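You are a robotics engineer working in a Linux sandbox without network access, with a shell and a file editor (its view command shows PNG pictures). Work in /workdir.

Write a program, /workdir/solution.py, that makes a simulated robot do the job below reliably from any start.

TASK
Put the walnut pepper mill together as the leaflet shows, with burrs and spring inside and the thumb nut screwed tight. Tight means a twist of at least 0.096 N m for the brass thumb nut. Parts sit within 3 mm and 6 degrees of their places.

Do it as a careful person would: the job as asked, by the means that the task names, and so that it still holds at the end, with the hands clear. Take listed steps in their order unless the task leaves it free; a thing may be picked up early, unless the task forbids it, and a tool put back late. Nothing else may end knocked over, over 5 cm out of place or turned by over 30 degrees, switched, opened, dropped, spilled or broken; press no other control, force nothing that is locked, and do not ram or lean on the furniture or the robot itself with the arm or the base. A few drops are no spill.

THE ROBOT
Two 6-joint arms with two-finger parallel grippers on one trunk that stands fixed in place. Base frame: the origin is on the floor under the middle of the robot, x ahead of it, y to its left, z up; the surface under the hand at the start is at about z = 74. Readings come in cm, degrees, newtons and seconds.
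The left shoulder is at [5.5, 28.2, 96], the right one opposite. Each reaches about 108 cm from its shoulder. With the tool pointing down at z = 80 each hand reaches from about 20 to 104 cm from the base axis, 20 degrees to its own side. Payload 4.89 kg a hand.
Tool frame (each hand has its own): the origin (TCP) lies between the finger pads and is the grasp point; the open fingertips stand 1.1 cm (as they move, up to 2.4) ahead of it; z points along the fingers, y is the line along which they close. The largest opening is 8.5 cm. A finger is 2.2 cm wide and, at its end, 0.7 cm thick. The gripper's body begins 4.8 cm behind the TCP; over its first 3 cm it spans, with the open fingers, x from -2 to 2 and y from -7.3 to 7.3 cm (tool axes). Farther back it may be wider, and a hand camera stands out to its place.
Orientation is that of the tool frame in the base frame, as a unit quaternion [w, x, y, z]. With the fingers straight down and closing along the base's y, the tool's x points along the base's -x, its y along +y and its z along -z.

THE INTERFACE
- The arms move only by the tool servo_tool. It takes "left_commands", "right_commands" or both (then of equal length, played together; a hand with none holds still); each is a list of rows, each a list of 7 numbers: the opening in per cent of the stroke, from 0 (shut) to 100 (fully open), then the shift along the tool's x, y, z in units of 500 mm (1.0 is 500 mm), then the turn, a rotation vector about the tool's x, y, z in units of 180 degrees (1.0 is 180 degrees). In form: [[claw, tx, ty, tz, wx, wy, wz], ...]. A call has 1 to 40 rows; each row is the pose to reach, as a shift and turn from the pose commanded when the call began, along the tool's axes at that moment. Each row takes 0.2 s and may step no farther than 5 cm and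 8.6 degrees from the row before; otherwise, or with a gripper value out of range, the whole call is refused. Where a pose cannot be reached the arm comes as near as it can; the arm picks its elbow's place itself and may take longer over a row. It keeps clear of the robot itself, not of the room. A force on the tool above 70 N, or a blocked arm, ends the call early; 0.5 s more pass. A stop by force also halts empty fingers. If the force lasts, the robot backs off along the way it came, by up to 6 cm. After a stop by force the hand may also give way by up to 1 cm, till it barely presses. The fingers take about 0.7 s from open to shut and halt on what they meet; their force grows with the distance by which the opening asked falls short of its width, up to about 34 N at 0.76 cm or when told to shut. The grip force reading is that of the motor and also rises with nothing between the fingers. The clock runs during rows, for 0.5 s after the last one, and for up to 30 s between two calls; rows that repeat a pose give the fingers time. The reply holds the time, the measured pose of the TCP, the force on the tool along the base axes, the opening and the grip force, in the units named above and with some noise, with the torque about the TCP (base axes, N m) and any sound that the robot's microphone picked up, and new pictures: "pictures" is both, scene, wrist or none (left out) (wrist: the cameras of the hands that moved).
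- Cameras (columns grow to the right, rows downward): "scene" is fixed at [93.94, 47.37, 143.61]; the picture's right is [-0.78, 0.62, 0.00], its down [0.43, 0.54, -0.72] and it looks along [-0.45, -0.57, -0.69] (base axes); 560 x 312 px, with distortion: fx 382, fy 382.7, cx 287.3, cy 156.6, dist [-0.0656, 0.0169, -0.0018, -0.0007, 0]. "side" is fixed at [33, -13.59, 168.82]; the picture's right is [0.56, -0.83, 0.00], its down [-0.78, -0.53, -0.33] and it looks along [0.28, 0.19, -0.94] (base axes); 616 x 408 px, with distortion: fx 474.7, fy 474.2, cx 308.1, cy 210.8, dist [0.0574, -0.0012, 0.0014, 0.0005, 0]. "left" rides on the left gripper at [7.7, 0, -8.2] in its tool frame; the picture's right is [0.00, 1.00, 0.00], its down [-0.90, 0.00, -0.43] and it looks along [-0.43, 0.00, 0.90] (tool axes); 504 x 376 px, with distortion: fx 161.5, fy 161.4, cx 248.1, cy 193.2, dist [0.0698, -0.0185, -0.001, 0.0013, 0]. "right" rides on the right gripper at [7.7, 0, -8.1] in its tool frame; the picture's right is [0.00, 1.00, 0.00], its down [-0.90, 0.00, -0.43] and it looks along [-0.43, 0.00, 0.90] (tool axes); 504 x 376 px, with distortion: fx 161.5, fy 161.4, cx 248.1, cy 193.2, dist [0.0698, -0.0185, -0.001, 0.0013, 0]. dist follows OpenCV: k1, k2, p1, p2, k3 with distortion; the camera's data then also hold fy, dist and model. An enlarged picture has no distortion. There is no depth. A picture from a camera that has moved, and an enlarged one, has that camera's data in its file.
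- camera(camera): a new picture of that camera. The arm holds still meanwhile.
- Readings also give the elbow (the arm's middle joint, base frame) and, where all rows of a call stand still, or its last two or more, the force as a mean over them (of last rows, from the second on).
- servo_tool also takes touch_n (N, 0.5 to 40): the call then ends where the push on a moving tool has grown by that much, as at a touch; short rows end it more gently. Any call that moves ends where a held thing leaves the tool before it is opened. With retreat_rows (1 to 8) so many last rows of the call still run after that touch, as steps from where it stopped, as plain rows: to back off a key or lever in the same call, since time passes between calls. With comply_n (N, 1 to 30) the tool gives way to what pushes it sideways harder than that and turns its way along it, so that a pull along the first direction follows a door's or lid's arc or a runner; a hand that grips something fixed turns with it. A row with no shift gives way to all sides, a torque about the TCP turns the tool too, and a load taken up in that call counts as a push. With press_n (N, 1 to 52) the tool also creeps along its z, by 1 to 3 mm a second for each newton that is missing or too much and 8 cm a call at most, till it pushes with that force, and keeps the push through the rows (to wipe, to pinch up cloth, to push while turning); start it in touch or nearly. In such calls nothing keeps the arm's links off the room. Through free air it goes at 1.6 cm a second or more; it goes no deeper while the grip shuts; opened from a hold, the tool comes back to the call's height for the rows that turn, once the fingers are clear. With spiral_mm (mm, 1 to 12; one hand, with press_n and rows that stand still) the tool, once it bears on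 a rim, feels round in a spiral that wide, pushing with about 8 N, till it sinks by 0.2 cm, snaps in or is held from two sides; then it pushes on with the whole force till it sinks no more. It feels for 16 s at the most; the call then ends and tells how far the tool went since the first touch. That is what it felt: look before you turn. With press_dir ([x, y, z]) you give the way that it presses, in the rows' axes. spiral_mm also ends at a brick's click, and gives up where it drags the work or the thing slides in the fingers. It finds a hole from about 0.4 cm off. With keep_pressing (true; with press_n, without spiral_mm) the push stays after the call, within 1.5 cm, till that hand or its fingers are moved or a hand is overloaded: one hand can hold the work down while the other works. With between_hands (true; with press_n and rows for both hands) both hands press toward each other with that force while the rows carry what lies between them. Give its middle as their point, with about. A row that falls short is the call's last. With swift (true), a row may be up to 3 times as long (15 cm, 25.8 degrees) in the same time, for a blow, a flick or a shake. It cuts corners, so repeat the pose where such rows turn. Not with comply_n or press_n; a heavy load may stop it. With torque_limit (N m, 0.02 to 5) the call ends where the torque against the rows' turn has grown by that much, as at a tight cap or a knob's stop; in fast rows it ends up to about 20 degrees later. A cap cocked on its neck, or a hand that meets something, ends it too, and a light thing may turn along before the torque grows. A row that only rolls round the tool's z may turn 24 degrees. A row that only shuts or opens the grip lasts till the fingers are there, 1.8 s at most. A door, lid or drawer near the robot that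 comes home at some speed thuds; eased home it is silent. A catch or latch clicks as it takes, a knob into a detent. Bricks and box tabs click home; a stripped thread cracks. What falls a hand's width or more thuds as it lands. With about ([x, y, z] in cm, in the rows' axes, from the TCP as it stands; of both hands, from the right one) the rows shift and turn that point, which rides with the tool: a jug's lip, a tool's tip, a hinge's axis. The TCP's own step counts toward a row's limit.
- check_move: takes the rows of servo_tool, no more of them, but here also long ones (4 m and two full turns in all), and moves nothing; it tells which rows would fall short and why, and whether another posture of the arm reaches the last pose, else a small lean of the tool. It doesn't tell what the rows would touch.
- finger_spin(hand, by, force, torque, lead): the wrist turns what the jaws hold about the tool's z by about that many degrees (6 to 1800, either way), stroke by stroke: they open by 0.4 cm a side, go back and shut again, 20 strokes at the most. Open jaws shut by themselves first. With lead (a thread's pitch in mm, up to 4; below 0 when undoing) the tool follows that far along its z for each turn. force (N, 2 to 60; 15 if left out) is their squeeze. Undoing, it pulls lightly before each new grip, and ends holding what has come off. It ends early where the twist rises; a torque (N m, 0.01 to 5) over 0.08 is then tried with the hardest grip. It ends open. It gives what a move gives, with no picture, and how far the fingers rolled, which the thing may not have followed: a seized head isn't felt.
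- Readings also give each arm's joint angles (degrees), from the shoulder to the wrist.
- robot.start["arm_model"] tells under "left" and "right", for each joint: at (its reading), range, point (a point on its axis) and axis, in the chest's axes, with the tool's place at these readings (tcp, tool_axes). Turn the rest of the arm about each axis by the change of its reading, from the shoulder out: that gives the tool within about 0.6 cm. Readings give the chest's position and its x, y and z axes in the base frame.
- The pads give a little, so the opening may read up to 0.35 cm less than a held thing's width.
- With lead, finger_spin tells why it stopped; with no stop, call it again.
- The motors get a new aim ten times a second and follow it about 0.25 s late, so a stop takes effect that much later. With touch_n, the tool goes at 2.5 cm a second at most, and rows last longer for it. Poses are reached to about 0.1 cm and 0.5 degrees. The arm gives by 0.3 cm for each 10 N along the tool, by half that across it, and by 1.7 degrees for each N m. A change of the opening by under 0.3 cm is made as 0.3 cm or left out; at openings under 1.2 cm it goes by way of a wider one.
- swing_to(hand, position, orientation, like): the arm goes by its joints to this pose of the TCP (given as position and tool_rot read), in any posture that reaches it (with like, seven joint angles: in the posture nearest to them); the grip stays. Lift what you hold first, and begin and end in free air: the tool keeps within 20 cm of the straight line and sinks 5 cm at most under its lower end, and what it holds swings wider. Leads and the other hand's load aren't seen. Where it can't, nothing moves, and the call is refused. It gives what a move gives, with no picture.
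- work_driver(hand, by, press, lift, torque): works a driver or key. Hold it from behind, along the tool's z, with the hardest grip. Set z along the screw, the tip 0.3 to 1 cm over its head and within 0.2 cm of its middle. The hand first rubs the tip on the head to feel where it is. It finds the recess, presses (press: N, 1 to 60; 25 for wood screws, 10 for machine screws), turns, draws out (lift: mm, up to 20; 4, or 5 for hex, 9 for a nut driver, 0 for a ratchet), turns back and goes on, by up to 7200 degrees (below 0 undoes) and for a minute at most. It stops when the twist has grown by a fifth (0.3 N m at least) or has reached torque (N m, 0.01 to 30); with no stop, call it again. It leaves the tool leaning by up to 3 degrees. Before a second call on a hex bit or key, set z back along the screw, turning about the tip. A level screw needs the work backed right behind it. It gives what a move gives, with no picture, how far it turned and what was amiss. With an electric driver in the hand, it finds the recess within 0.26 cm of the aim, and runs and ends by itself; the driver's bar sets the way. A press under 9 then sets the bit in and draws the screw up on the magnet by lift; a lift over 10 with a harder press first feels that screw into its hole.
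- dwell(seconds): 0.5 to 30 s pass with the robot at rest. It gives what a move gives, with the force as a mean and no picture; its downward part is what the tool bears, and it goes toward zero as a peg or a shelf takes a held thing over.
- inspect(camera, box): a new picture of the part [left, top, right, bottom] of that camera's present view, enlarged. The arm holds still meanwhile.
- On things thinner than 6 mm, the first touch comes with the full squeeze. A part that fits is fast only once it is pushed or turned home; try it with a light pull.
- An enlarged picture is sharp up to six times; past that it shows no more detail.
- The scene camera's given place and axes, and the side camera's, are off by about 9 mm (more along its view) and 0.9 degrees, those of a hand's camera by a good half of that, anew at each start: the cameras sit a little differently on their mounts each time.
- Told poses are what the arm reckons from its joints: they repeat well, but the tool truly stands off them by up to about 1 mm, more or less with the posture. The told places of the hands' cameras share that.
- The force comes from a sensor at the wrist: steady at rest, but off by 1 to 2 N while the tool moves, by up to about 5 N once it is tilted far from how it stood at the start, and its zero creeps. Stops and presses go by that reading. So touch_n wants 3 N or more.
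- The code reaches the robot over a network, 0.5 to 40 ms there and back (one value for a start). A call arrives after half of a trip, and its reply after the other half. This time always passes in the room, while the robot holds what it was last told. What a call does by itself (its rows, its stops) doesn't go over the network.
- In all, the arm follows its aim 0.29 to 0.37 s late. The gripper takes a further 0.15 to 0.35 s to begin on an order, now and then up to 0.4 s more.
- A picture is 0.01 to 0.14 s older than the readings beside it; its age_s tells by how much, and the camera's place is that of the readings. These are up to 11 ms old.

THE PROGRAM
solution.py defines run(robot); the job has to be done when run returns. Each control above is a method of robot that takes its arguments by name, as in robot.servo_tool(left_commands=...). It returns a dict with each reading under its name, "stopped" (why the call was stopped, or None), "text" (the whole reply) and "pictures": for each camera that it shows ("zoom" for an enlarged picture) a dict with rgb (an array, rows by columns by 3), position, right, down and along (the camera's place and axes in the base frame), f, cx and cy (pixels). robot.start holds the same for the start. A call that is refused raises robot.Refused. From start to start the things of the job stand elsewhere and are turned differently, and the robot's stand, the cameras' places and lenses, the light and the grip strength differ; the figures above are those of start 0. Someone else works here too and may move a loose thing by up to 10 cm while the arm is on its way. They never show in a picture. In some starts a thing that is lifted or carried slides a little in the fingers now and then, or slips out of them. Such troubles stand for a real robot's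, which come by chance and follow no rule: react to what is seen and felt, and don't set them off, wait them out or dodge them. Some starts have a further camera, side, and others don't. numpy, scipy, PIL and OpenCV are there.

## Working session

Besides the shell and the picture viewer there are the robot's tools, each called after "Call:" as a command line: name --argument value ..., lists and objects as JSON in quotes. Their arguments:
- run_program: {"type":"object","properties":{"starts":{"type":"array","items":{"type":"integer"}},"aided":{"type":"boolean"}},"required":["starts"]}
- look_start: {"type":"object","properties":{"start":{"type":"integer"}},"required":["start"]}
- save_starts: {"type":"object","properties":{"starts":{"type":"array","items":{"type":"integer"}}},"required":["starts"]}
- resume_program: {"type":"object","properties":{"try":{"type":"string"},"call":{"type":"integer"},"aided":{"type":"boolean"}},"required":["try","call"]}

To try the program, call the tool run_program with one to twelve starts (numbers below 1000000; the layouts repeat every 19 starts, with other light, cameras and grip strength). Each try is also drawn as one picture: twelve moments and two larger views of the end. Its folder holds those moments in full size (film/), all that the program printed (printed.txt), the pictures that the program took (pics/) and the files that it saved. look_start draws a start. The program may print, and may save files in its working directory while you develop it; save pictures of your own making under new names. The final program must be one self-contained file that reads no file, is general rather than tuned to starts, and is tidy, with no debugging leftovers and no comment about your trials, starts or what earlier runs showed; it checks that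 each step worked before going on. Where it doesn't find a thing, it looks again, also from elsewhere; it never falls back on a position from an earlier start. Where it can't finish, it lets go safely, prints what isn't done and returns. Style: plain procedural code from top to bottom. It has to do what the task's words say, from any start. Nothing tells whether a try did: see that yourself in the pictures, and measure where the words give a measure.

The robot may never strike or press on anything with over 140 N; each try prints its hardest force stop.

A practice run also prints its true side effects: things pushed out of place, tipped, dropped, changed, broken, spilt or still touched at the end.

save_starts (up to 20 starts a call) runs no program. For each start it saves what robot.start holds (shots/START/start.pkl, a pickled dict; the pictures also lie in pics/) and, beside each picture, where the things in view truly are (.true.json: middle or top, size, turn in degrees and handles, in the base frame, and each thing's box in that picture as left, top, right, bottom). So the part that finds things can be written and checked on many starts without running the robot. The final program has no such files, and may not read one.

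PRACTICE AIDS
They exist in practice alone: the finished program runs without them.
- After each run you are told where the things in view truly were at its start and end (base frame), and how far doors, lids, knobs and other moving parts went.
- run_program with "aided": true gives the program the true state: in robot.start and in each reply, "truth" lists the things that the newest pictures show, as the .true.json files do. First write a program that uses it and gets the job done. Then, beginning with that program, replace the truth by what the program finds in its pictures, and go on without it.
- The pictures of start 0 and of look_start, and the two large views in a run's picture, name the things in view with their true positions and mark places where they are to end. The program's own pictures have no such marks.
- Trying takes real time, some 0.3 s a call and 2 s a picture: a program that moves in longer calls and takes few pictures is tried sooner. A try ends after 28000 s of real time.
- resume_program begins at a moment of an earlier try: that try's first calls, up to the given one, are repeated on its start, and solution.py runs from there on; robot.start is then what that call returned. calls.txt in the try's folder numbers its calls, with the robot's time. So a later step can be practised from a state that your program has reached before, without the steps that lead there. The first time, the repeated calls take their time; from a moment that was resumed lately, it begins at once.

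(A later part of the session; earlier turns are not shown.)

```bash
cd /workdir/dev; ls; cat mk.sh; wc -l p?_*.py; cat p0_head.py p1_models.py
```

```text
ba.py
cals.pkl
ck_embed.py
dbg.py
dv.py
e1.py
e2.py
e3.py
e4.py
e5.py
fcals.pkl
fitshape.py
lib0.py
log.txt
meas.py
mk.sh
mkres.py
p0_head.py
p1_models.py
p2_fit.py
p3_arm.py
p4_look.py
p5_survey.py
p6_handle.py
p7_work.py
p8_main.py
r1.py
r2.py
r3.py
r4.py
r5.py
r6.py
sf.py
sheet.py
t1.py
t10.py
t11.py
t12.py
t13.py
t14.py
t15.py
t16.py
t17.py
t18.py
t19.py
t2.py
t20.py
t3.py
t4.py
t5.py
t6.py
t7.py
t8.py
t9.py
t_cal.py
t_fin.py
t_fin2.py
#!/bin/bash
cd /workdir/dev; cat "$@" > ../solution.py
   92 p0_head.py
  137 p1_models.py
  170 p2_fit.py
  254 p3_arm.py
  152 p4_look.py
  252 p5_survey.py
  159 p6_handle.py
  302 p7_work.py
   93 p8_main.py
 1611 total
"""Put the walnut pepper mill together.

Lengths are in cm, angles in degrees, poses are 4 x 4 matrices.  A part's own
frame has its origin in the middle of its underside and z along its bore.
"""
import cv2
import numpy as np
from scipy.optimize import linear_sum_assignment
from scipy.spatial.transform import Rotation

UP = np.array([0.0, 0.0, 1.0])
FINGERS_DOWN = np.diag([1.0, -1.0, -1.0])
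HANDS = ("left", "right")
OTHER = dict(left="right", right="left")


class Trouble(Exception):
    """A step that could not be done."""


# ---------------------------------------------------------------- poses

def turn(vector):
    return cv2.Rodrigues(np.radians(np.asarray(vector, float)))[0]


def turn_vector(rot):
    return np.degrees(Rotation.from_matrix(rot).as_rotvec())


def frame(position=(0, 0, 0), rot=np.eye(3)):
    pose = np.eye(4)
    pose[:3, :3] = rot
    pose[:3, 3] = position
    return pose


def inverse(pose):
    return frame(-pose[:3, :3].T @ pose[:3, 3], pose[:3, :3].T)


def place(pose, points):
    return np.asarray(points, float) @ pose[:3, :3].T + pose[:3, 3]


def shifted(pose, shift):
    return frame(shift) @ pose


def turned(pose, vector, pivot):
    return frame(pivot, turn(vector)) @ frame(-np.asarray(pivot, float)) @ pose


def unit(v):
    v = np.asarray(v, float)
    return v / np.maximum(np.linalg.norm(v, axis=-1, keepdims=True), 1e-9)


def angle(a, b):
    return np.degrees(np.arccos(np.clip(unit(a) @ unit(b), -1, 1)))


def wrap(value, period=360.0):
    return (value + period / 2) % period - period / 2


def level(heading):
    return np.array([np.cos(np.radians(heading)), np.sin(np.radians(heading)), 0.0])


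def heading_of(v):
    return np.degrees(np.arctan2(v[1], v[0]))


def lattice(reach, step):
    axes = [np.arange(-int(r / step), int(r / step) + 1) * step for r in reach]
    return np.stack(np.meshgrid(*axes, indexing="ij"), -1).reshape(-1, 3)


def swing(a, b):
    """The shortest rotation that takes direction a to direction b."""
    axis = np.cross(unit(a), unit(b))
    if np.linalg.norm(axis) < 1e-6:
        axis = np.cross(a, [0.6, 0.8, 0.01])
    return turn(unit(axis) * angle(a, b))


def tool_rot(heading, lean=0.0):
    """Fingers down, the camera's side toward heading, leaning so that the camera rises."""
    return turn([0, 0, heading]) @ turn([0, -lean, 0]) @ FINGERS_DOWN


# ---------------------------------------------------------------- shapes

def oblong(x, y, corners=(0.0, 0.0)):
    """A rectangle with these half sides as (angles, radii); corners rounds its two ends in y."""
    points = []
    for k, (sx, sy) in enumerate(((1, 1), (-1, 1), (-1, -1), (1, -1))):
        r = corners[k // 2]
        arc = (k + np.linspace(0, 1, 6 if r else 1)) * np.pi / 2
        points += list(np.c_[sx * (x - r) + r * np.cos(arc), sy * (y - r) + r * np.sin(arc)])
    x, y = np.transpose(points)
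    return np.arctan2(y, x) % (2 * np.pi), np.hypot(x, y)


CIRCLE = np.arange(48) * np.pi / 24, np.ones(48)
SQUARE = oblong(1, 1)


def body(profile, section=CIRCLE, at=(0, 0, 0), twist=0.0):
    """A section scaled along z by a profile of (radius, height) pairs."""
    angles, radii = section
    corners = np.c_[radii * np.cos(angles), radii * np.sin(angles)]
    sides = np.roll(corners, -1, 0) - corners
    outward = unit(sides[:, ::-1] * [1, -1])
    fine = np.radians(np.arange(720) / 2)
    k = (np.searchsorted(angles, fine, "right") - 1) % len(angles)
    reach = (corners[k] * outward[k]).sum(1) / (outward[k] * np.c_[np.cos(fine), np.sin(fine)]).sum(1)
    return dict(profile=np.array(profile, float), section=section, reach=reach, at=np.array(at, float), twist=twist)


def within(shape, points, margin):
    p = points - shape["at"]
    radius, height = shape["profile"].T
    limit = np.interp(p[..., 2], height, radius)
    if shape["section"] is not CIRCLE:
        bearing = np.degrees(np.arctan2(p[..., 1], p[..., 0])) - shape["twist"] * p[..., 2]
        limit = limit * shape["reach"][np.int32(bearing * 2 + 1440.5) % 720]
    return (np.hypot(p[..., 0], p[..., 1]) < limit + margin) & \
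        (p[..., 2] > height[0] - margin) & (p[..., 2] < height[-1] + margin)


def solid_at(model, points, margin=0.025):
    inside = np.zeros(points.shape[:-1], bool)
    for outer, bore in model["solids"]:
        here = within(outer, points, -margin)
        inside |= here if bore is None else here & ~within(bore, points, margin)
    return inside


def body_edges(shape, hollow, spacing):
    """Rows of (point, tangent, the two faces' normals, length, sharp) along a body's mesh edges."""
    angles, radii = shape["section"]
    rings = np.array([np.c_[r * radii * np.cos(angles + np.radians(shape["twist"] * z)),
                            r * radii * np.sin(angles + np.radians(shape["twist"] * z)), np.full(len(radii), z)]
                      for r, z in shape["profile"]]) + shape["at"]
    ahead = np.roll(rings, -1, 1)
    faces = unit(np.cross(ahead[1:] - rings[:-1], rings[1:] - ahead[:-1])) * (-1 if hollow else 1)
    cap = np.tile(UP, (1, len(radii), 1))
    capped = np.concatenate([-cap, faces, cap])
    rows = []
    for a, b, n1, n2, limit in ((rings, ahead, capped[:-1], capped[1:], 0.85),
                                (rings[:-1], rings[1:], faces, np.roll(faces, 1, 1), 0.3)):
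        for p, q, u, v in zip(*(x.reshape(-1, 3) for x in (a, b, n1, n2))):
            length = np.linalg.norm(q - p)
            count = int(length / spacing) + 1
            rows += [np.r_[p + (q - p) * (k + 0.5) / count, unit(q - p), u, v, length / count, u @ v < limit]
                     for k in range(count)]
    return np.array(rows)


def make_model(solids, spacing=0.2, around=()):
    """Solids are (outer, bore) pairs of bodies; those around them hide edges but show none."""
    edges = np.concatenate([body_edges(shape, k == 1, spacing)
                            for pair in solids for k, shape in enumerate(pair) if shape is not None])
    points = edges[:, :3]
    low, high = points.min(0), points.max(0)
    model = dict(solids=[*solids, *around], edges=edges, middle=(low + high) / 2, half=(high - low) / 2,
                 size=np.linalg.norm(high - low),
                 skin=points[np.unique(np.round(points / 0.5), axis=0, return_index=True)[1]])
    filling = model["middle"] + lattice(model["half"], max(0.15, model["size"] / 40))
    return dict(model, core=filling[solid_at(model, filling, 0)])


def raised(solids, height):
    return [tuple(shape and dict(shape, at=shape["at"] + height * UP) for shape in pair) for pair in solids]


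SHOULDER, SHAFT_TOP = 13.82, 14.8
FLUTES = np.arange(60) * np.pi / 30, 1 + 0.075 * np.cos(np.arange(60) * np.pi / 3)
SOLIDS = {
    "foot": [(body([(2.72, 0), (2.8, 0.08), (2.8, 1.32), (2.72, 1.4)]), None),
             (body([(2.1, 1.4), (2.1, 2.4)]), body([(1.67, 1.4), (1.67, 2.3), (1.76, 2.4)])),
             (body([(0.242, 1.4), (0.242, SHOULDER)], SQUARE), None),
             (body([(0.246, SHOULDER), (0.246, 14.64), (0.158, SHAFT_TOP)]), None)],
    "cone": [(body([(0.94, 0), (0.93, 0.3), (0.92, 0.6), (0.9, 0.85), (0.82, 1.1), (0.74, 1.35), (0.658, 1.6)],
                   FLUTES, twist=-14.3), body([(0.295, 0), (0.295, 1.6)], SQUARE))],
    "ring": [(body([(1.52, 0), (1.6, 0.08), (1.6, 1.73), (1.54, 1.8)]),
              body([(1.2, 0), (1.09, 0.12), (1.09, 1.62), (1.28, 1.8)]))],
    "spring": [(body([(0.625, 0.05), (0.625, 2.35)]), body([(0.525, 0.05), (0.525, 2.35)]))],
    "barrel": [(body([(2.79, 0), (2.8, 1.12), (2.63, 1.53), (2.68, 2.1), (2.18, 5.17), (2.43, 7.38), (2.59, 8.0),
                      (2.59, 8.8)]),
                body([(2.26, 0), (2.2, 0.1), (2.2, 1.05), (1.7, 1.06), (1.7, 8.7), (1.79, 8.8)]))],
    "disc": [(body([(1.55, 0), (1.64, 0.08), (1.64, 0.6)]), body([(0.57, 0), (0.425, 0.15), (0.425, 0.6)])),
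             (body([(2.44, 0.6), (2.5, 0.66), (2.5, 0.89), (2.45, 0.95)]), body([(0.425, 0.6), (0.425, 0.95)]))],
    "head": [(body([(2.4, 0), (2.64, 0.5), (2.61, 1.66), (2.17, 2.34), (2.03, 2.5)]),
              body([(0.58, 0), (0.41, 0.15), (0.41, 2.5)]))],
    "crank": [(body([(0.89, 0), (0.89, 0.75), (0.85, 0.79)]), body([(0.295, 0), (0.295, 0.79)], SQUARE)),
              (body([(1, 0), (1, 0.33)], oblong(2.37, 0.42), at=(3.07, 0, 0)), None),
              (body([(0.47, 0.33), (0.66, 0.85), (0.73, 1.3), (0.69, 1.65), (0.4, 2.2)], at=(4.9, 0, 0)), None)],
    "nut": [(body([(0.91, 0), (1.0, 0.08), (1.0, 1.1), (0.975, 1.13), (0.96, 1.3), (0.89, 1.48), (0.72, 1.66),
                   (0.52, 1.79), (0.25, 1.88), (0.01, 1.92)]), body([(0.42, 0), (0.285, 0.14), (0.285, 1.2)]))],
}
MODELS = {name: make_model(solids) for name, solids in SOLIDS.items()}
PAD = oblong(1.095, 1.875, (0.49, 0))
PADS = make_model([(body([(1, a), (1, b)], PAD, at=(0, -0.72, 0)), None)
                   for a, b in ((4.27, 4.43), (4.43, 4.935), (-4.43, -4.27), (-4.935, -4.43))], 0.1)
PADS_IN_TOOL = frame(rot=turn([90, 0, 0]))

# The parts in the leaflet's order: the height of each one's seat over the foot's underside, its width where
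# it is gripped, how far down the fingertips come on it, and the leans of the hand that let the shaft pass.
ORDER = ("cone", "ring", "spring", "barrel", "disc", "head", "crank", "nut")
SEAT = dict(foot=0.0, cone=1.4, ring=1.4, spring=3.0, barrel=1.4, disc=9.6, head=10.55, crank=13.05, nut=13.85)
WIDTH = dict(foot=5.6, cone=2.0, ring=3.2, spring=1.3, barrel=5.2, disc=5.0, head=5.25, crank=1.78, nut=2.0)
LOWEST = dict(foot=0.3, cone=0.25, ring=0.7, spring=0.9, barrel=7.4, disc=0.3, head=0.5, crank=0.15, nut=0.3)
WAIST = dict(foot=0.9, cone=0.6, ring=0.9, spring=1.2, barrel=4.6, disc=0.75, head=1.15, crank=0.4, nut=0.7)
LEANS = dict(cone=(27.5, 50), ring=(27.5, 50), spring=(27.5, 50), barrel=(0,), disc=(0, 27.5), head=(0, 27.5),
             crank=(27.5, 0), nut=(0,))
KEYED = ("cone", "crank")
TOPPLED = dict(foot=(100,), cone=(92, 109), ring=(90,), spring=(90,), barrel=(91,), head=(90,), nut=(90,))
PITCH_MM, TIGHT = 0.8, 0.096

# The mill at each stage of the work, as one shape.
STAGES = ("foot", *("mill with " + name for name in ORDER))
for count in range(1, len(STAGES)):
    MODELS[STAGES[count]] = make_model([pair for part in ("foot", *ORDER[:count])
                                        for pair in raised(SOLIDS[part], SEAT[part])])
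```

```bash
cd /workdir/dev; cat p2_fit.py p3_arm.py
```

```text
# ---------------------------------------------------------------- matching shapes to pictures

def make_view(rgb, pose, f, cx, cy, blocks=()):
    """A pinhole picture with its colour gradients; blocks are boxes that hide what is behind them."""
    image = cv2.GaussianBlur(np.float32(rgb), (0, 0), 1.1)
    gx, gy = (cv2.Sobel(image, cv2.CV_32F, *d, scale=0.125) for d in ((1, 0), (0, 1)))
    xx, xy, yy = (gx * gx).sum(2), (gx * gy).sum(2), (gy * gy).sum(2)
    floor = max(2.5 * np.sqrt(np.percentile(xx + yy, 40)), 2.0)
    return dict(rgb=rgb, image=image, tensor=np.dstack([xx, xy, yy]), floor=floor, pose=pose, f=f,
                centre=np.array([cx, cy]), blocks=blocks, maps={})


def project(view, points):
    p = (np.asarray(points, float) - view["pose"][:3, 3]) @ view["pose"][:3, :3]
    depth = np.maximum(p[..., 2:], 0.5)
    return view["centre"] + view["f"] * p[..., :2] / depth, depth[..., 0]


def ray(view, pixels):
    flat = (np.asarray(pixels, float) - view["centre"]) / view["f"]
    return np.concatenate([flat, np.ones_like(flat[..., :1])], -1) @ view["pose"][:3, :3].T


def sample(image, pixels):
    return cv2.remap(image, np.float32(pixels), None, cv2.INTER_LINEAR)


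def blocked(view, points):
    hidden = np.zeros(len(points), bool)
    for to_box, half in view["blocks"]:
        start = place(to_box, view["pose"][:3, 3])
        step = place(to_box, points) - start + 1e-9
        a, b = (-half - start) / step, (half - start) / step
        enter, leave = np.minimum(a, b).max(1), np.maximum(a, b).min(1)
        hidden |= (enter < leave) & (enter < 0.995) & (leave > 0)
    return hidden


def outline(model, pose, view):
    """The edges that a model shows in a view: points, pixels, pixel normals and lengths in cm."""
    eye = place(inverse(pose), view["pose"][:3, 3])
    edges = model["edges"]
    look = eye - edges[:, :3]
    a, b = (look * edges[:, 6:9]).sum(1), (look * edges[:, 9:12]).sum(1)
    edges = edges[(a * b < 0) | ((edges[:, 13] > 0) & (a > 0))]
    look = unit(eye - edges[:, :3])
    steps = 0.05 + model["size"] * np.linspace(0, 1, 22) ** 2
    edges = edges[~solid_at(model, edges[:, None, :3] + look[:, None] * steps[:, None]).any(1)]
    points = place(pose, edges[:, :3])
    pixels, depth = project(view, points)
    along = (project(view, points + 0.01 * edges[:, 3:6] @ pose[:3, :3].T)[0] - pixels) * 100
    length = edges[:, 12] * np.linalg.norm(along, axis=1) * depth / view["f"]
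    keep = (pixels > 3).all(1) & (pixels < np.array(view["image"].shape[1::-1]) - 4).all(1) & ~blocked(view, points)
    return points[keep], pixels[keep], unit(along[keep])[:, ::-1] * [1, -1], length[keep]


def nearest_edges(view, pixels, normals, spread):
    """For each outline point: how far along its normal the picture has an edge, and how sure that is."""
    reach = int(2.5 * spread) + 2
    offsets = np.arange(-reach, reach + 1.0)
    tensor = sample(view["tensor"], pixels[:, None] + normals[:, None] * offsets[:, None])
    nx, ny = normals[:, :1], normals[:, 1:]
    across = np.maximum(tensor[..., 0] * nx * nx + 2 * tensor[..., 1] * nx * ny + tensor[..., 2] * ny * ny, 0)
    total = tensor[..., 0] + tensor[..., 2] + 1e-6
    strength = np.sqrt(across)
    sure = (across / total) ** 4 * across / (across + view["floor"] ** 2)
    left, middle, right = strength[:, :-2], strength[:, 1:-1], strength[:, 2:]
    peak = (middle > left) & (middle >= right)
    where = offsets[1:-1] + 0.5 * (left - right) / np.minimum(left + right - 2 * middle, -1e-6) * peak
    worth = peak * sure[:, 1:-1] * np.exp(-0.5 * (where / spread) ** 2)
    best = np.argmax(worth * middle ** 0.3, 1)
    rows = np.arange(len(best))
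    return where[rows, best], worth[rows, best]


def refine(pairs, pose, loose, spreads=(6, 4, 3, 2, 2, 1.5, 1.5)):
    """Move a pose till the model's edges lie on those of the pictures.

    pairs are (model, view); loose gives how far the pose may be off along and about x, y and z.
    """
    pivot = pairs[0][0]["middle"]
    moved = np.zeros(6)
    stiffness = np.diag(1 / np.r_[loose[:3], np.radians(loose[3:])] ** 2)
    for spread in spreads:
        centre = place(pose, pivot)
        normal, right = stiffness.copy(), -stiffness @ moved
        for model, view in pairs:
            points, pixels, normals, length = outline(model, pose, view)
            if len(points) < 3:
                continue
            gap, worth = nearest_edges(view, pixels, normals, spread)
            depth = project(view, points)[1][:, None]
            slope = (normals * (pixels - view["centre"])).sum(1, keepdims=True)
            push = np.c_[view["f"] * normals, -slope] / depth @ view["pose"][:3, :3].T
            rows = np.c_[push, np.cross(points - centre, push)]
            weight = worth * length * view["f"] / depth[:, 0] / 12 / spread ** 2
            normal += rows.T @ (rows * weight[:, None])
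            right += rows.T @ (gap * weight)
        step = np.linalg.solve(normal, right)
        moved += step
        pose = shifted(turned(pose, np.degrees(step[3:]), centre), step[:3])
    return pose


def support(pairs, pose, spread=1.5):
    """How much of the outline the pictures bear out: (cm borne out, cm in all)."""
    found = total = 0.0
    for model, view in pairs:
        _, pixels, normals, length = outline(model, pose, view)
        if len(pixels) >= 3:
            found += nearest_edges(view, pixels, normals, spread)[1] @ length
            total += length.sum()
    return found, max(total, 1e-6)


def edge_field(view, blur):
    """The picture's thinned edges as doubled directions, smeared over blur pixels."""
    blur = round(1.3 ** round(np.log(max(blur, 0.9)) / np.log(1.3)), 2)
    maps = view["maps"]
    if 0 not in maps:
        xx, xy, yy = np.moveaxis(view["tensor"], 2, 0)
        total = xx + yy
        across = 0.5 * np.arctan2(2 * xy, xx - yy)
        step = np.dstack([np.cos(across), np.sin(across)])
        here = np.dstack(np.meshgrid(np.arange(xx.shape[1]), np.arange(xx.shape[0])))
        thin = (total >= sample(total, here + step)) & (total > sample(total, here - step))
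        strong = thin * total / (total + view["floor"] ** 2) ** 2
        maps[0] = np.float32(np.dstack([(xx - yy) * strong, 2 * xy * strong]))
    if blur not in maps:
        field = cv2.GaussianBlur(maps[0], (0, 0), blur) * np.float32(2.5 * blur)
        maps[blur] = field / np.maximum(np.linalg.norm(field, axis=2, keepdims=True), 1)
    return maps[blur]


def scan(pairs, pose, shifts, step, count=120):
    """The outline's match at each of many shifts of a pose: (cm borne out for each, cm in all)."""
    found, total = np.zeros(len(shifts)), 1e-6
    for model, view in pairs:
        points, _, normals, length = outline(model, pose, view)
        if len(points) < 3:
            continue
        pick = np.searchsorted(np.cumsum(length), (np.arange(count) + 0.5) / count * length.sum())
        nx, ny = np.float32(normals[pick].T)
        rot, eye = view["pose"][:3, :3], view["pose"][:3, 3]
        local, moves = np.float32((points[pick] - eye) @ rot), np.float32(shifts @ rot)
        field = edge_field(view, 0.55 * step * view["f"] / local[:, 2].mean())
        for first in range(0, len(shifts), 8000):
            x, y, z = (moves[first:first + 8000, k, None] + local[:, k] for k in range(3))
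            seen = cv2.remap(field, x / z * np.float32(view["f"]) + np.float32(view["centre"][0]),
                             y / z * np.float32(view["f"]) + np.float32(view["centre"][1]), cv2.INTER_LINEAR)
            found[first:first + 8000] += (seen[..., 0] @ (nx * nx - ny * ny) + seen[..., 1] @ (2 * nx * ny)) \
                * length.sum() / count
        total += length.sum()
    return found, total


def settle(pairs, poses, shifts, step, loose, keep=4):
    """The best fit from several starting poses, each tried at all shifts: (pose, share borne out)."""
    starts = []
    for pose in poses:
        found, total = scan(pairs, pose, shifts, step)
        starts.append((found.max() - 0.2 * total, shifted(pose, shifts[found.argmax()])))
    fits = []
    for _, pose in sorted(starts, key=lambda s: -s[0])[:keep]:
        pose = refine(pairs, pose, loose)
        found, total = support(pairs, pose)
        fits.append((found - 0.3 * total, pose, found / total))
    return max(fits, key=lambda s: s[0])[1:]


# ---------------------------------------------------------------- the arms and the room they need

STROKE = 8.5
PAD_CORNER = 0.49
BOARD, BOARD_CORNER = np.array([14.0, 28.0, 1.2]), 2.0
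LEAFLET_GAP, LEAFLET_SLOPE, LEAFLET_DEPTH = 1.4, 0.48, 13.0
CORNERS = lattice([1, 1, 1], 1)


def camera_of(picture):
    u, _, v = np.linalg.svd(np.transpose([picture["right"], picture["down"], picture["along"]]))
    return frame(picture["position"], u @ v)


def tool_of(reply, hand):
    w, x, y, z = reply[hand + "_tool_rot"]
    return frame(reply[hand + "_position"], Rotation.from_quat([x, y, z, w]).as_matrix())


def make_arm(start, hand):
    model = start["arm_model"][hand]
    chest = frame(start["chest position"], np.transpose(start["chest axes"]))
    base, _, _, elbow, forearm, knuckle, _ = place(chest, model["point"])
    across = chest[:3, :3] @ model["axis"][1]
    tool, picture = tool_of(start, hand), start["pictures"][hand]
    wrist = place(tool, place(inverse(tool), knuckle) * UP)
    return dict(pose=tool, aim=tool, width=start[hand + "_grip_width"], opening=STROKE, load=None, steadies=False,
                base=base, offset=(wrist - base) @ across, side=1 if hand == "left" else -1,
                bones=np.linalg.norm([elbow - base, forearm - elbow, wrist - knuckle, wrist - tool[:3, 3]], axis=1),
                size=np.array(picture["rgb"].shape[1::-1]), f=picture["f"], dist=picture["dist"],
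                centre=np.array([picture["cx"], picture["cy"]]))


def posture(arm, tool):
    """Where the joints lie for a tool pose, and the wrist's roll; None where it is out of reach."""
    upper, lower, link, hand = arm["bones"]
    wrist = tool[:3, 3] - hand * tool[:3, 2]
    out = wrist - arm["base"]
    if np.hypot(*out[:2]) < 30 or wrist[0] < 26:
        return None
    across = level(heading_of(out) - np.degrees(np.arcsin(arm["offset"] / np.hypot(*out[:2]))) + 90)
    back = unit(np.cross(across, tool[:3, 2]))
    knuckle = wrist + link * back
    span = knuckle - arm["offset"] * across - arm["base"]
    length = np.linalg.norm(span)
    roll = np.degrees(np.arctan2(back @ tool[:3, 1], back @ tool[:3, 0]))
    to_forearm = -np.sign(arm["offset"]) * across @ tool[:3, 2]
    if not 22 < length < upper + lower - 2 or abs(roll) > 166 or not -0.92 < to_forearm < 0.72:
        return None
    bend = np.degrees(np.arccos((upper ** 2 + length ** 2 - lower ** 2) / (2 * upper * length)))
    elbow = arm["base"] + turn(-bend * across) @ span * upper / length
    return dict(joints=[wrist, knuckle, arm["base"] + span, elbow], roll=roll, stretch=length / (upper + lower))


def fingertip(width):
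    return 1.12 + 1.28 * np.sqrt(max(0.0, 1 - (width / STROKE) ** 2))


def gripper_boxes(tool, width):
    """The gripper as boxes: (pose, half sides, what a cm of room beside it is worth)."""
    tip, inner = fingertip(width), width / 2
    finger = [(0.75, 0, 0.67, -3.75, 0), (1.1, 0, 0.67, -3.75, -0.3), (1.1, 0.67, 1.3, -4.5, -0.7),
              (1.1, 1.3, 2.6, -5, -3.2), (1.9, 0.2, 7.3 - inner, -4.8 - tip, -4.3)]
    spans = [((-x, side * (inner + y0), tip + z0), (x, side * (inner + y1), tip + z1), 1.0)
             for side in (-1, 1) for x, y0, y1, z0, z1 in finger]
    spans += [((-2, -7.3, -9), (2, 7.3, -4.8), 1.0), ((-3.75, -3.75, -31), (3.75, 3.75, -8.5), 0.7),
              ((-5.4, -1.7, -11.8), (-3, 1.7, -8), 0.7), ((3.7, -2, -12), (7.2, 2, -10.3), 0.7)]
    boxes = [(tool @ frame(np.add(a, b) / 2), np.abs(np.subtract(a, b)) / 2, worth) for a, b, worth in spans]
    return boxes + [(tool @ frame([8.03, 0, -9.68], turn([0, -25.5, 0])), np.array([1.15, 2.3, 1.4]), 0.8)]


def link_boxes(joints):
    boxes = []
    for a, b, radius in zip(joints, joints[1:], (4.6, 5.5, 6.0)):
        half = np.array([radius, radius, np.linalg.norm(b - a) / 2 + radius])
        boxes.append((frame((a + b) / 2, swing(UP, b - a)), half, 0.4))
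    return boxes


def points_on(boxes):
    grids = [np.meshgrid(*(np.linspace(-h, h, 2 + int(h / 2)) for h in half)) for _, half, _ in boxes]
    return np.concatenate([place(box[0], np.reshape(grid, (3, -1)).T) for box, grid in zip(boxes, grids)])


def load_box(arm, tool):
    if arm["load"] is None:
        return []
    name, held = arm["load"]
    return [(tool @ held @ frame(MODELS[name]["middle"]), MODELS[name]["half"], 1.0)]


def on_board(cell, points, margin=0.0):
    over = np.abs(place(inverse(cell["board"]), points)[..., :2]) - BOARD[:2] + BOARD_CORNER
    return np.linalg.norm(np.maximum(over, 0), axis=-1) < BOARD_CORNER + margin


def ground(cell, points, margin=0.0):
    return cell["board"][2, 3] - BOARD[2] * ~on_board(cell, points, margin)


def at_rest(cell, name, pose):
    """A part's pose, raised or lowered till it touches the board or the table."""
    points = place(pose, MODELS[name]["edges"][:, :3])
    return shifted(pose, (ground(cell, points, -0.3) - points[:, 2]).max() * UP)


def board_rim(cell, depth):
    x, y = np.linspace(-1, 1, 70), np.linspace(-1, 1, 140)
    rim = np.concatenate([np.c_[x, 0 * x + s] for s in (-1, 1)] + [np.c_[0 * y + s, y] for s in (-1, 1)])
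    return place(cell["board"], np.c_[rim * BOARD[:2], np.full(len(rim), -depth)])


def obstacles(cell, hand, without=(), other_arm=True):
    """Points on all that a hand has to keep clear of, with a weight for each."""
    groups = [(board_rim(cell, 0.7), 1.0), (board_rim(cell, 0), 8.0)]
    groups += [(place(pose, MODELS[name]["skin"]), 1.0) for name, pose in cell["parts"].items() if name not in without]
    if other_arm:
        arm = cell["arms"][OTHER[hand]]
        stance = posture(arm, arm["pose"])
        boxes = gripper_boxes(arm["pose"], arm["width"]) + (link_boxes(stance["joints"]) if stance else [])
        groups.append((points_on(boxes), 0.6))
    return np.concatenate([g[0] for g in groups]), np.concatenate([np.full(len(g[0]), g[1]) for g in groups])


def clearance(cell, boxes, things):
    """The least room between boxes and the things, the table and the leaflet behind the board."""
    points, weights = things
    least = 3.0
    for pose, half, worth in boxes:
        near = np.abs(points - pose[:3, 3]).max(1) < np.linalg.norm(half) + 3
        if near.any():
            over = np.abs((points[near] - pose[:3, 3]) @ pose[:3, :3]) - half
            gaps = np.linalg.norm(np.maximum(over, 0), axis=1) + np.minimum(over.max(1), 0)
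            least = min(least, worth * (gaps * weights[near]).min())
    corners = np.array([place(pose, CORNERS * half) for pose, half, _ in boxes])
    worth = np.array([[box[2]] for box in boxes])
    x, _, z = np.moveaxis(place(inverse(cell["board"]), corners), -1, 0)
    leaflet = BOARD[0] + LEAFLET_GAP + np.minimum(LEAFLET_SLOPE * (z + BOARD[2]), LEAFLET_DEPTH) - x
    floor = (corners[..., 2] - ground(cell, corners, 0.15)) * np.where(worth == 1, 8, 1)
    return min(least, (worth * np.minimum(leaflet, floor)).min())


def room_at(cell, hand, tool, width, things, loaded=False):
    """The room that a whole arm has at a tool pose; far below zero where it can't get there."""
    arm = cell["arms"][hand]
    stance = posture(arm, tool)
    if stance is None:
        return -9.0
    boxes = gripper_boxes(tool, width) + link_boxes(stance["joints"])
    return clearance(cell, boxes + (load_box(arm, tool) if loaded else []), things)


# ---------------------------------------------------------------- moving

def control(cell, name, **arguments):
    reply = cell["reply"] = getattr(cell["robot"], name)(**arguments)
    for hand, arm in cell["arms"].items():
        if hand + "_position" in reply:
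            arm["pose"], arm["width"] = tool_of(reply, hand), reply[hand + "_grip_width"]
    return reply


def servo(cell, hand, poses, opening=None, **options):
    """Take the tool through these poses; tells whether it was stopped or fell short."""
    arm = cell["arms"][hand]
    if opening is not None:
        arm["opening"] = float(np.clip(opening, 0, STROKE))
    while True:
        steps = [inverse(arm["aim"]) @ pose for pose in poses[:40]]
        wide = [k for k, step in enumerate(steps) if np.linalg.norm(turn_vector(step[:3, :3])) > 140]
        steps = steps[:wide[0]] if wide else steps
        rows = [[100 * arm["opening"] / STROKE, *map(float, np.r_[step[:3, 3] / 50, turn_vector(step[:3, :3]) / 180])]
                for step in steps]
        reply = control(cell, "servo_tool", **{hand + "_commands": rows}, **options)
        arm["aim"], poses = poses[len(rows) - 1], poses[len(rows):]
        stopped = bool(reply["stopped"]) or "out of reach" in reply["text"]
        if stopped or "press_n" in options:
            arm["aim"] = arm["pose"]
        if stopped or not poses:
            return stopped


def glide(start, goal, step=3.5, detour=0.0):
    """Evenly spaced poses from start to goal; the hand turns about the vertical and leans as it goes."""
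    ends = []
    for pose in (start, goal):
        lean = swing(-UP, pose[:3, 2])
        heading = heading_of(lean.T @ pose[:3, 0])
        ends.append(np.r_[pose[:3, 3], heading, turn([0, 0, -heading]) @ turn_vector(lean)])
    change = ends[1] - ends[0]
    change[3] = wrap(change[3])
    change[3] -= detour * np.sign(change[3])
    count = int(max(np.linalg.norm(change[:3]) / step, np.hypot(change[3], 1.3 * np.linalg.norm(change[4:])) / 6.5)) + 1
    return [frame(s[:3], turn([0, 0, s[3]]) @ turn(s[4:]) @ FINGERS_DOWN)
            for s in ends[0] + np.arange(1, count + 1)[:, None] / count * change]


def move(cell, hand, goal, step=3.5, opening=None, **options):
    """Go straight to a pose and settle there; tells whether something stopped the move."""
    poses = glide(cell["arms"][hand]["aim"], goal, step)
    return servo(cell, hand, poses + [goal], opening, **options)


def set_jaws(cell, hand, opening):
    servo(cell, hand, [cell["arms"][hand]["aim"]] * 3, opening)


def lifted(pose, height):
    return shifted(pose, max(0.0, height - pose[2, 3]) * UP)


def safe_height(cell, hand, tool):
    """The tool height at which gripper and load pass over the shaft."""
    arm = cell["arms"][hand]
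    boxes = gripper_boxes(tool, 0) + load_box(arm, tool)
    hangs = tool[2, 3] - min(place(pose, CORNERS * half)[:, 2].min() for pose, half, _ in boxes)
    return cell["board"][2, 3] + SHAFT_TOP + 2 + hangs


def rise(cell, hand):
    arm = cell["arms"][hand]
    height = safe_height(cell, hand, arm["aim"])
    if arm["aim"][2, 3] < height - 0.1 and move(cell, hand, lifted(arm["aim"], height), 1.5):
        raise Trouble("the %s hand was stopped on its way up" % hand)


def travel(cell, hand, goal, opening=None):
    """Go up, across and, feeling the way, down to a pose in free air, on a way that is checked first."""
    arm = cell["arms"][hand]
    start, things = arm["aim"], obstacles(cell, hand)
    width = max(arm["width"], opening or 0)
    lowest = max(safe_height(cell, hand, start), safe_height(cell, hand, goal))
    for height, detour in ((lowest + extra, detour) for extra in (0, 7) for detour in (0, 360)):
        up, over = lifted(start, height), lifted(goal, height)
        across, down = glide(up, over, detour=detour), glide(over, goal, 1.0)
        stances = [posture(arm, pose) for pose in across + down]
        if None in stances or np.abs(np.diff([stance["roll"] for stance in stances])).max() > 90:
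            continue
        if all(room_at(cell, hand, pose, width, things, True) > 0.1 for pose in across + down):
            if up[2, 3] > start[2, 3] + 0.1 and servo(cell, hand, glide(start, up, 1.5)) or \
                    servo(cell, hand, across + [over], opening) or \
                    over[2, 3] > goal[2, 3] and servo(cell, hand, down + [goal], touch_n=10):
                raise Trouble("the %s hand was stopped on its way" % hand)
            return
    raise Trouble("the %s hand has no free way" % hand)


def park(cell, hand):
    arm = cell["arms"][hand]
    rest = frame([46, 46 * arm["side"], cell["board"][2, 3] + 30], tool_rot(180))
    if np.linalg.norm(arm["pose"][:3, 3] - rest[:3, 3]) > 2 and not arm["steadies"]:
        travel(cell, hand, rest)
```

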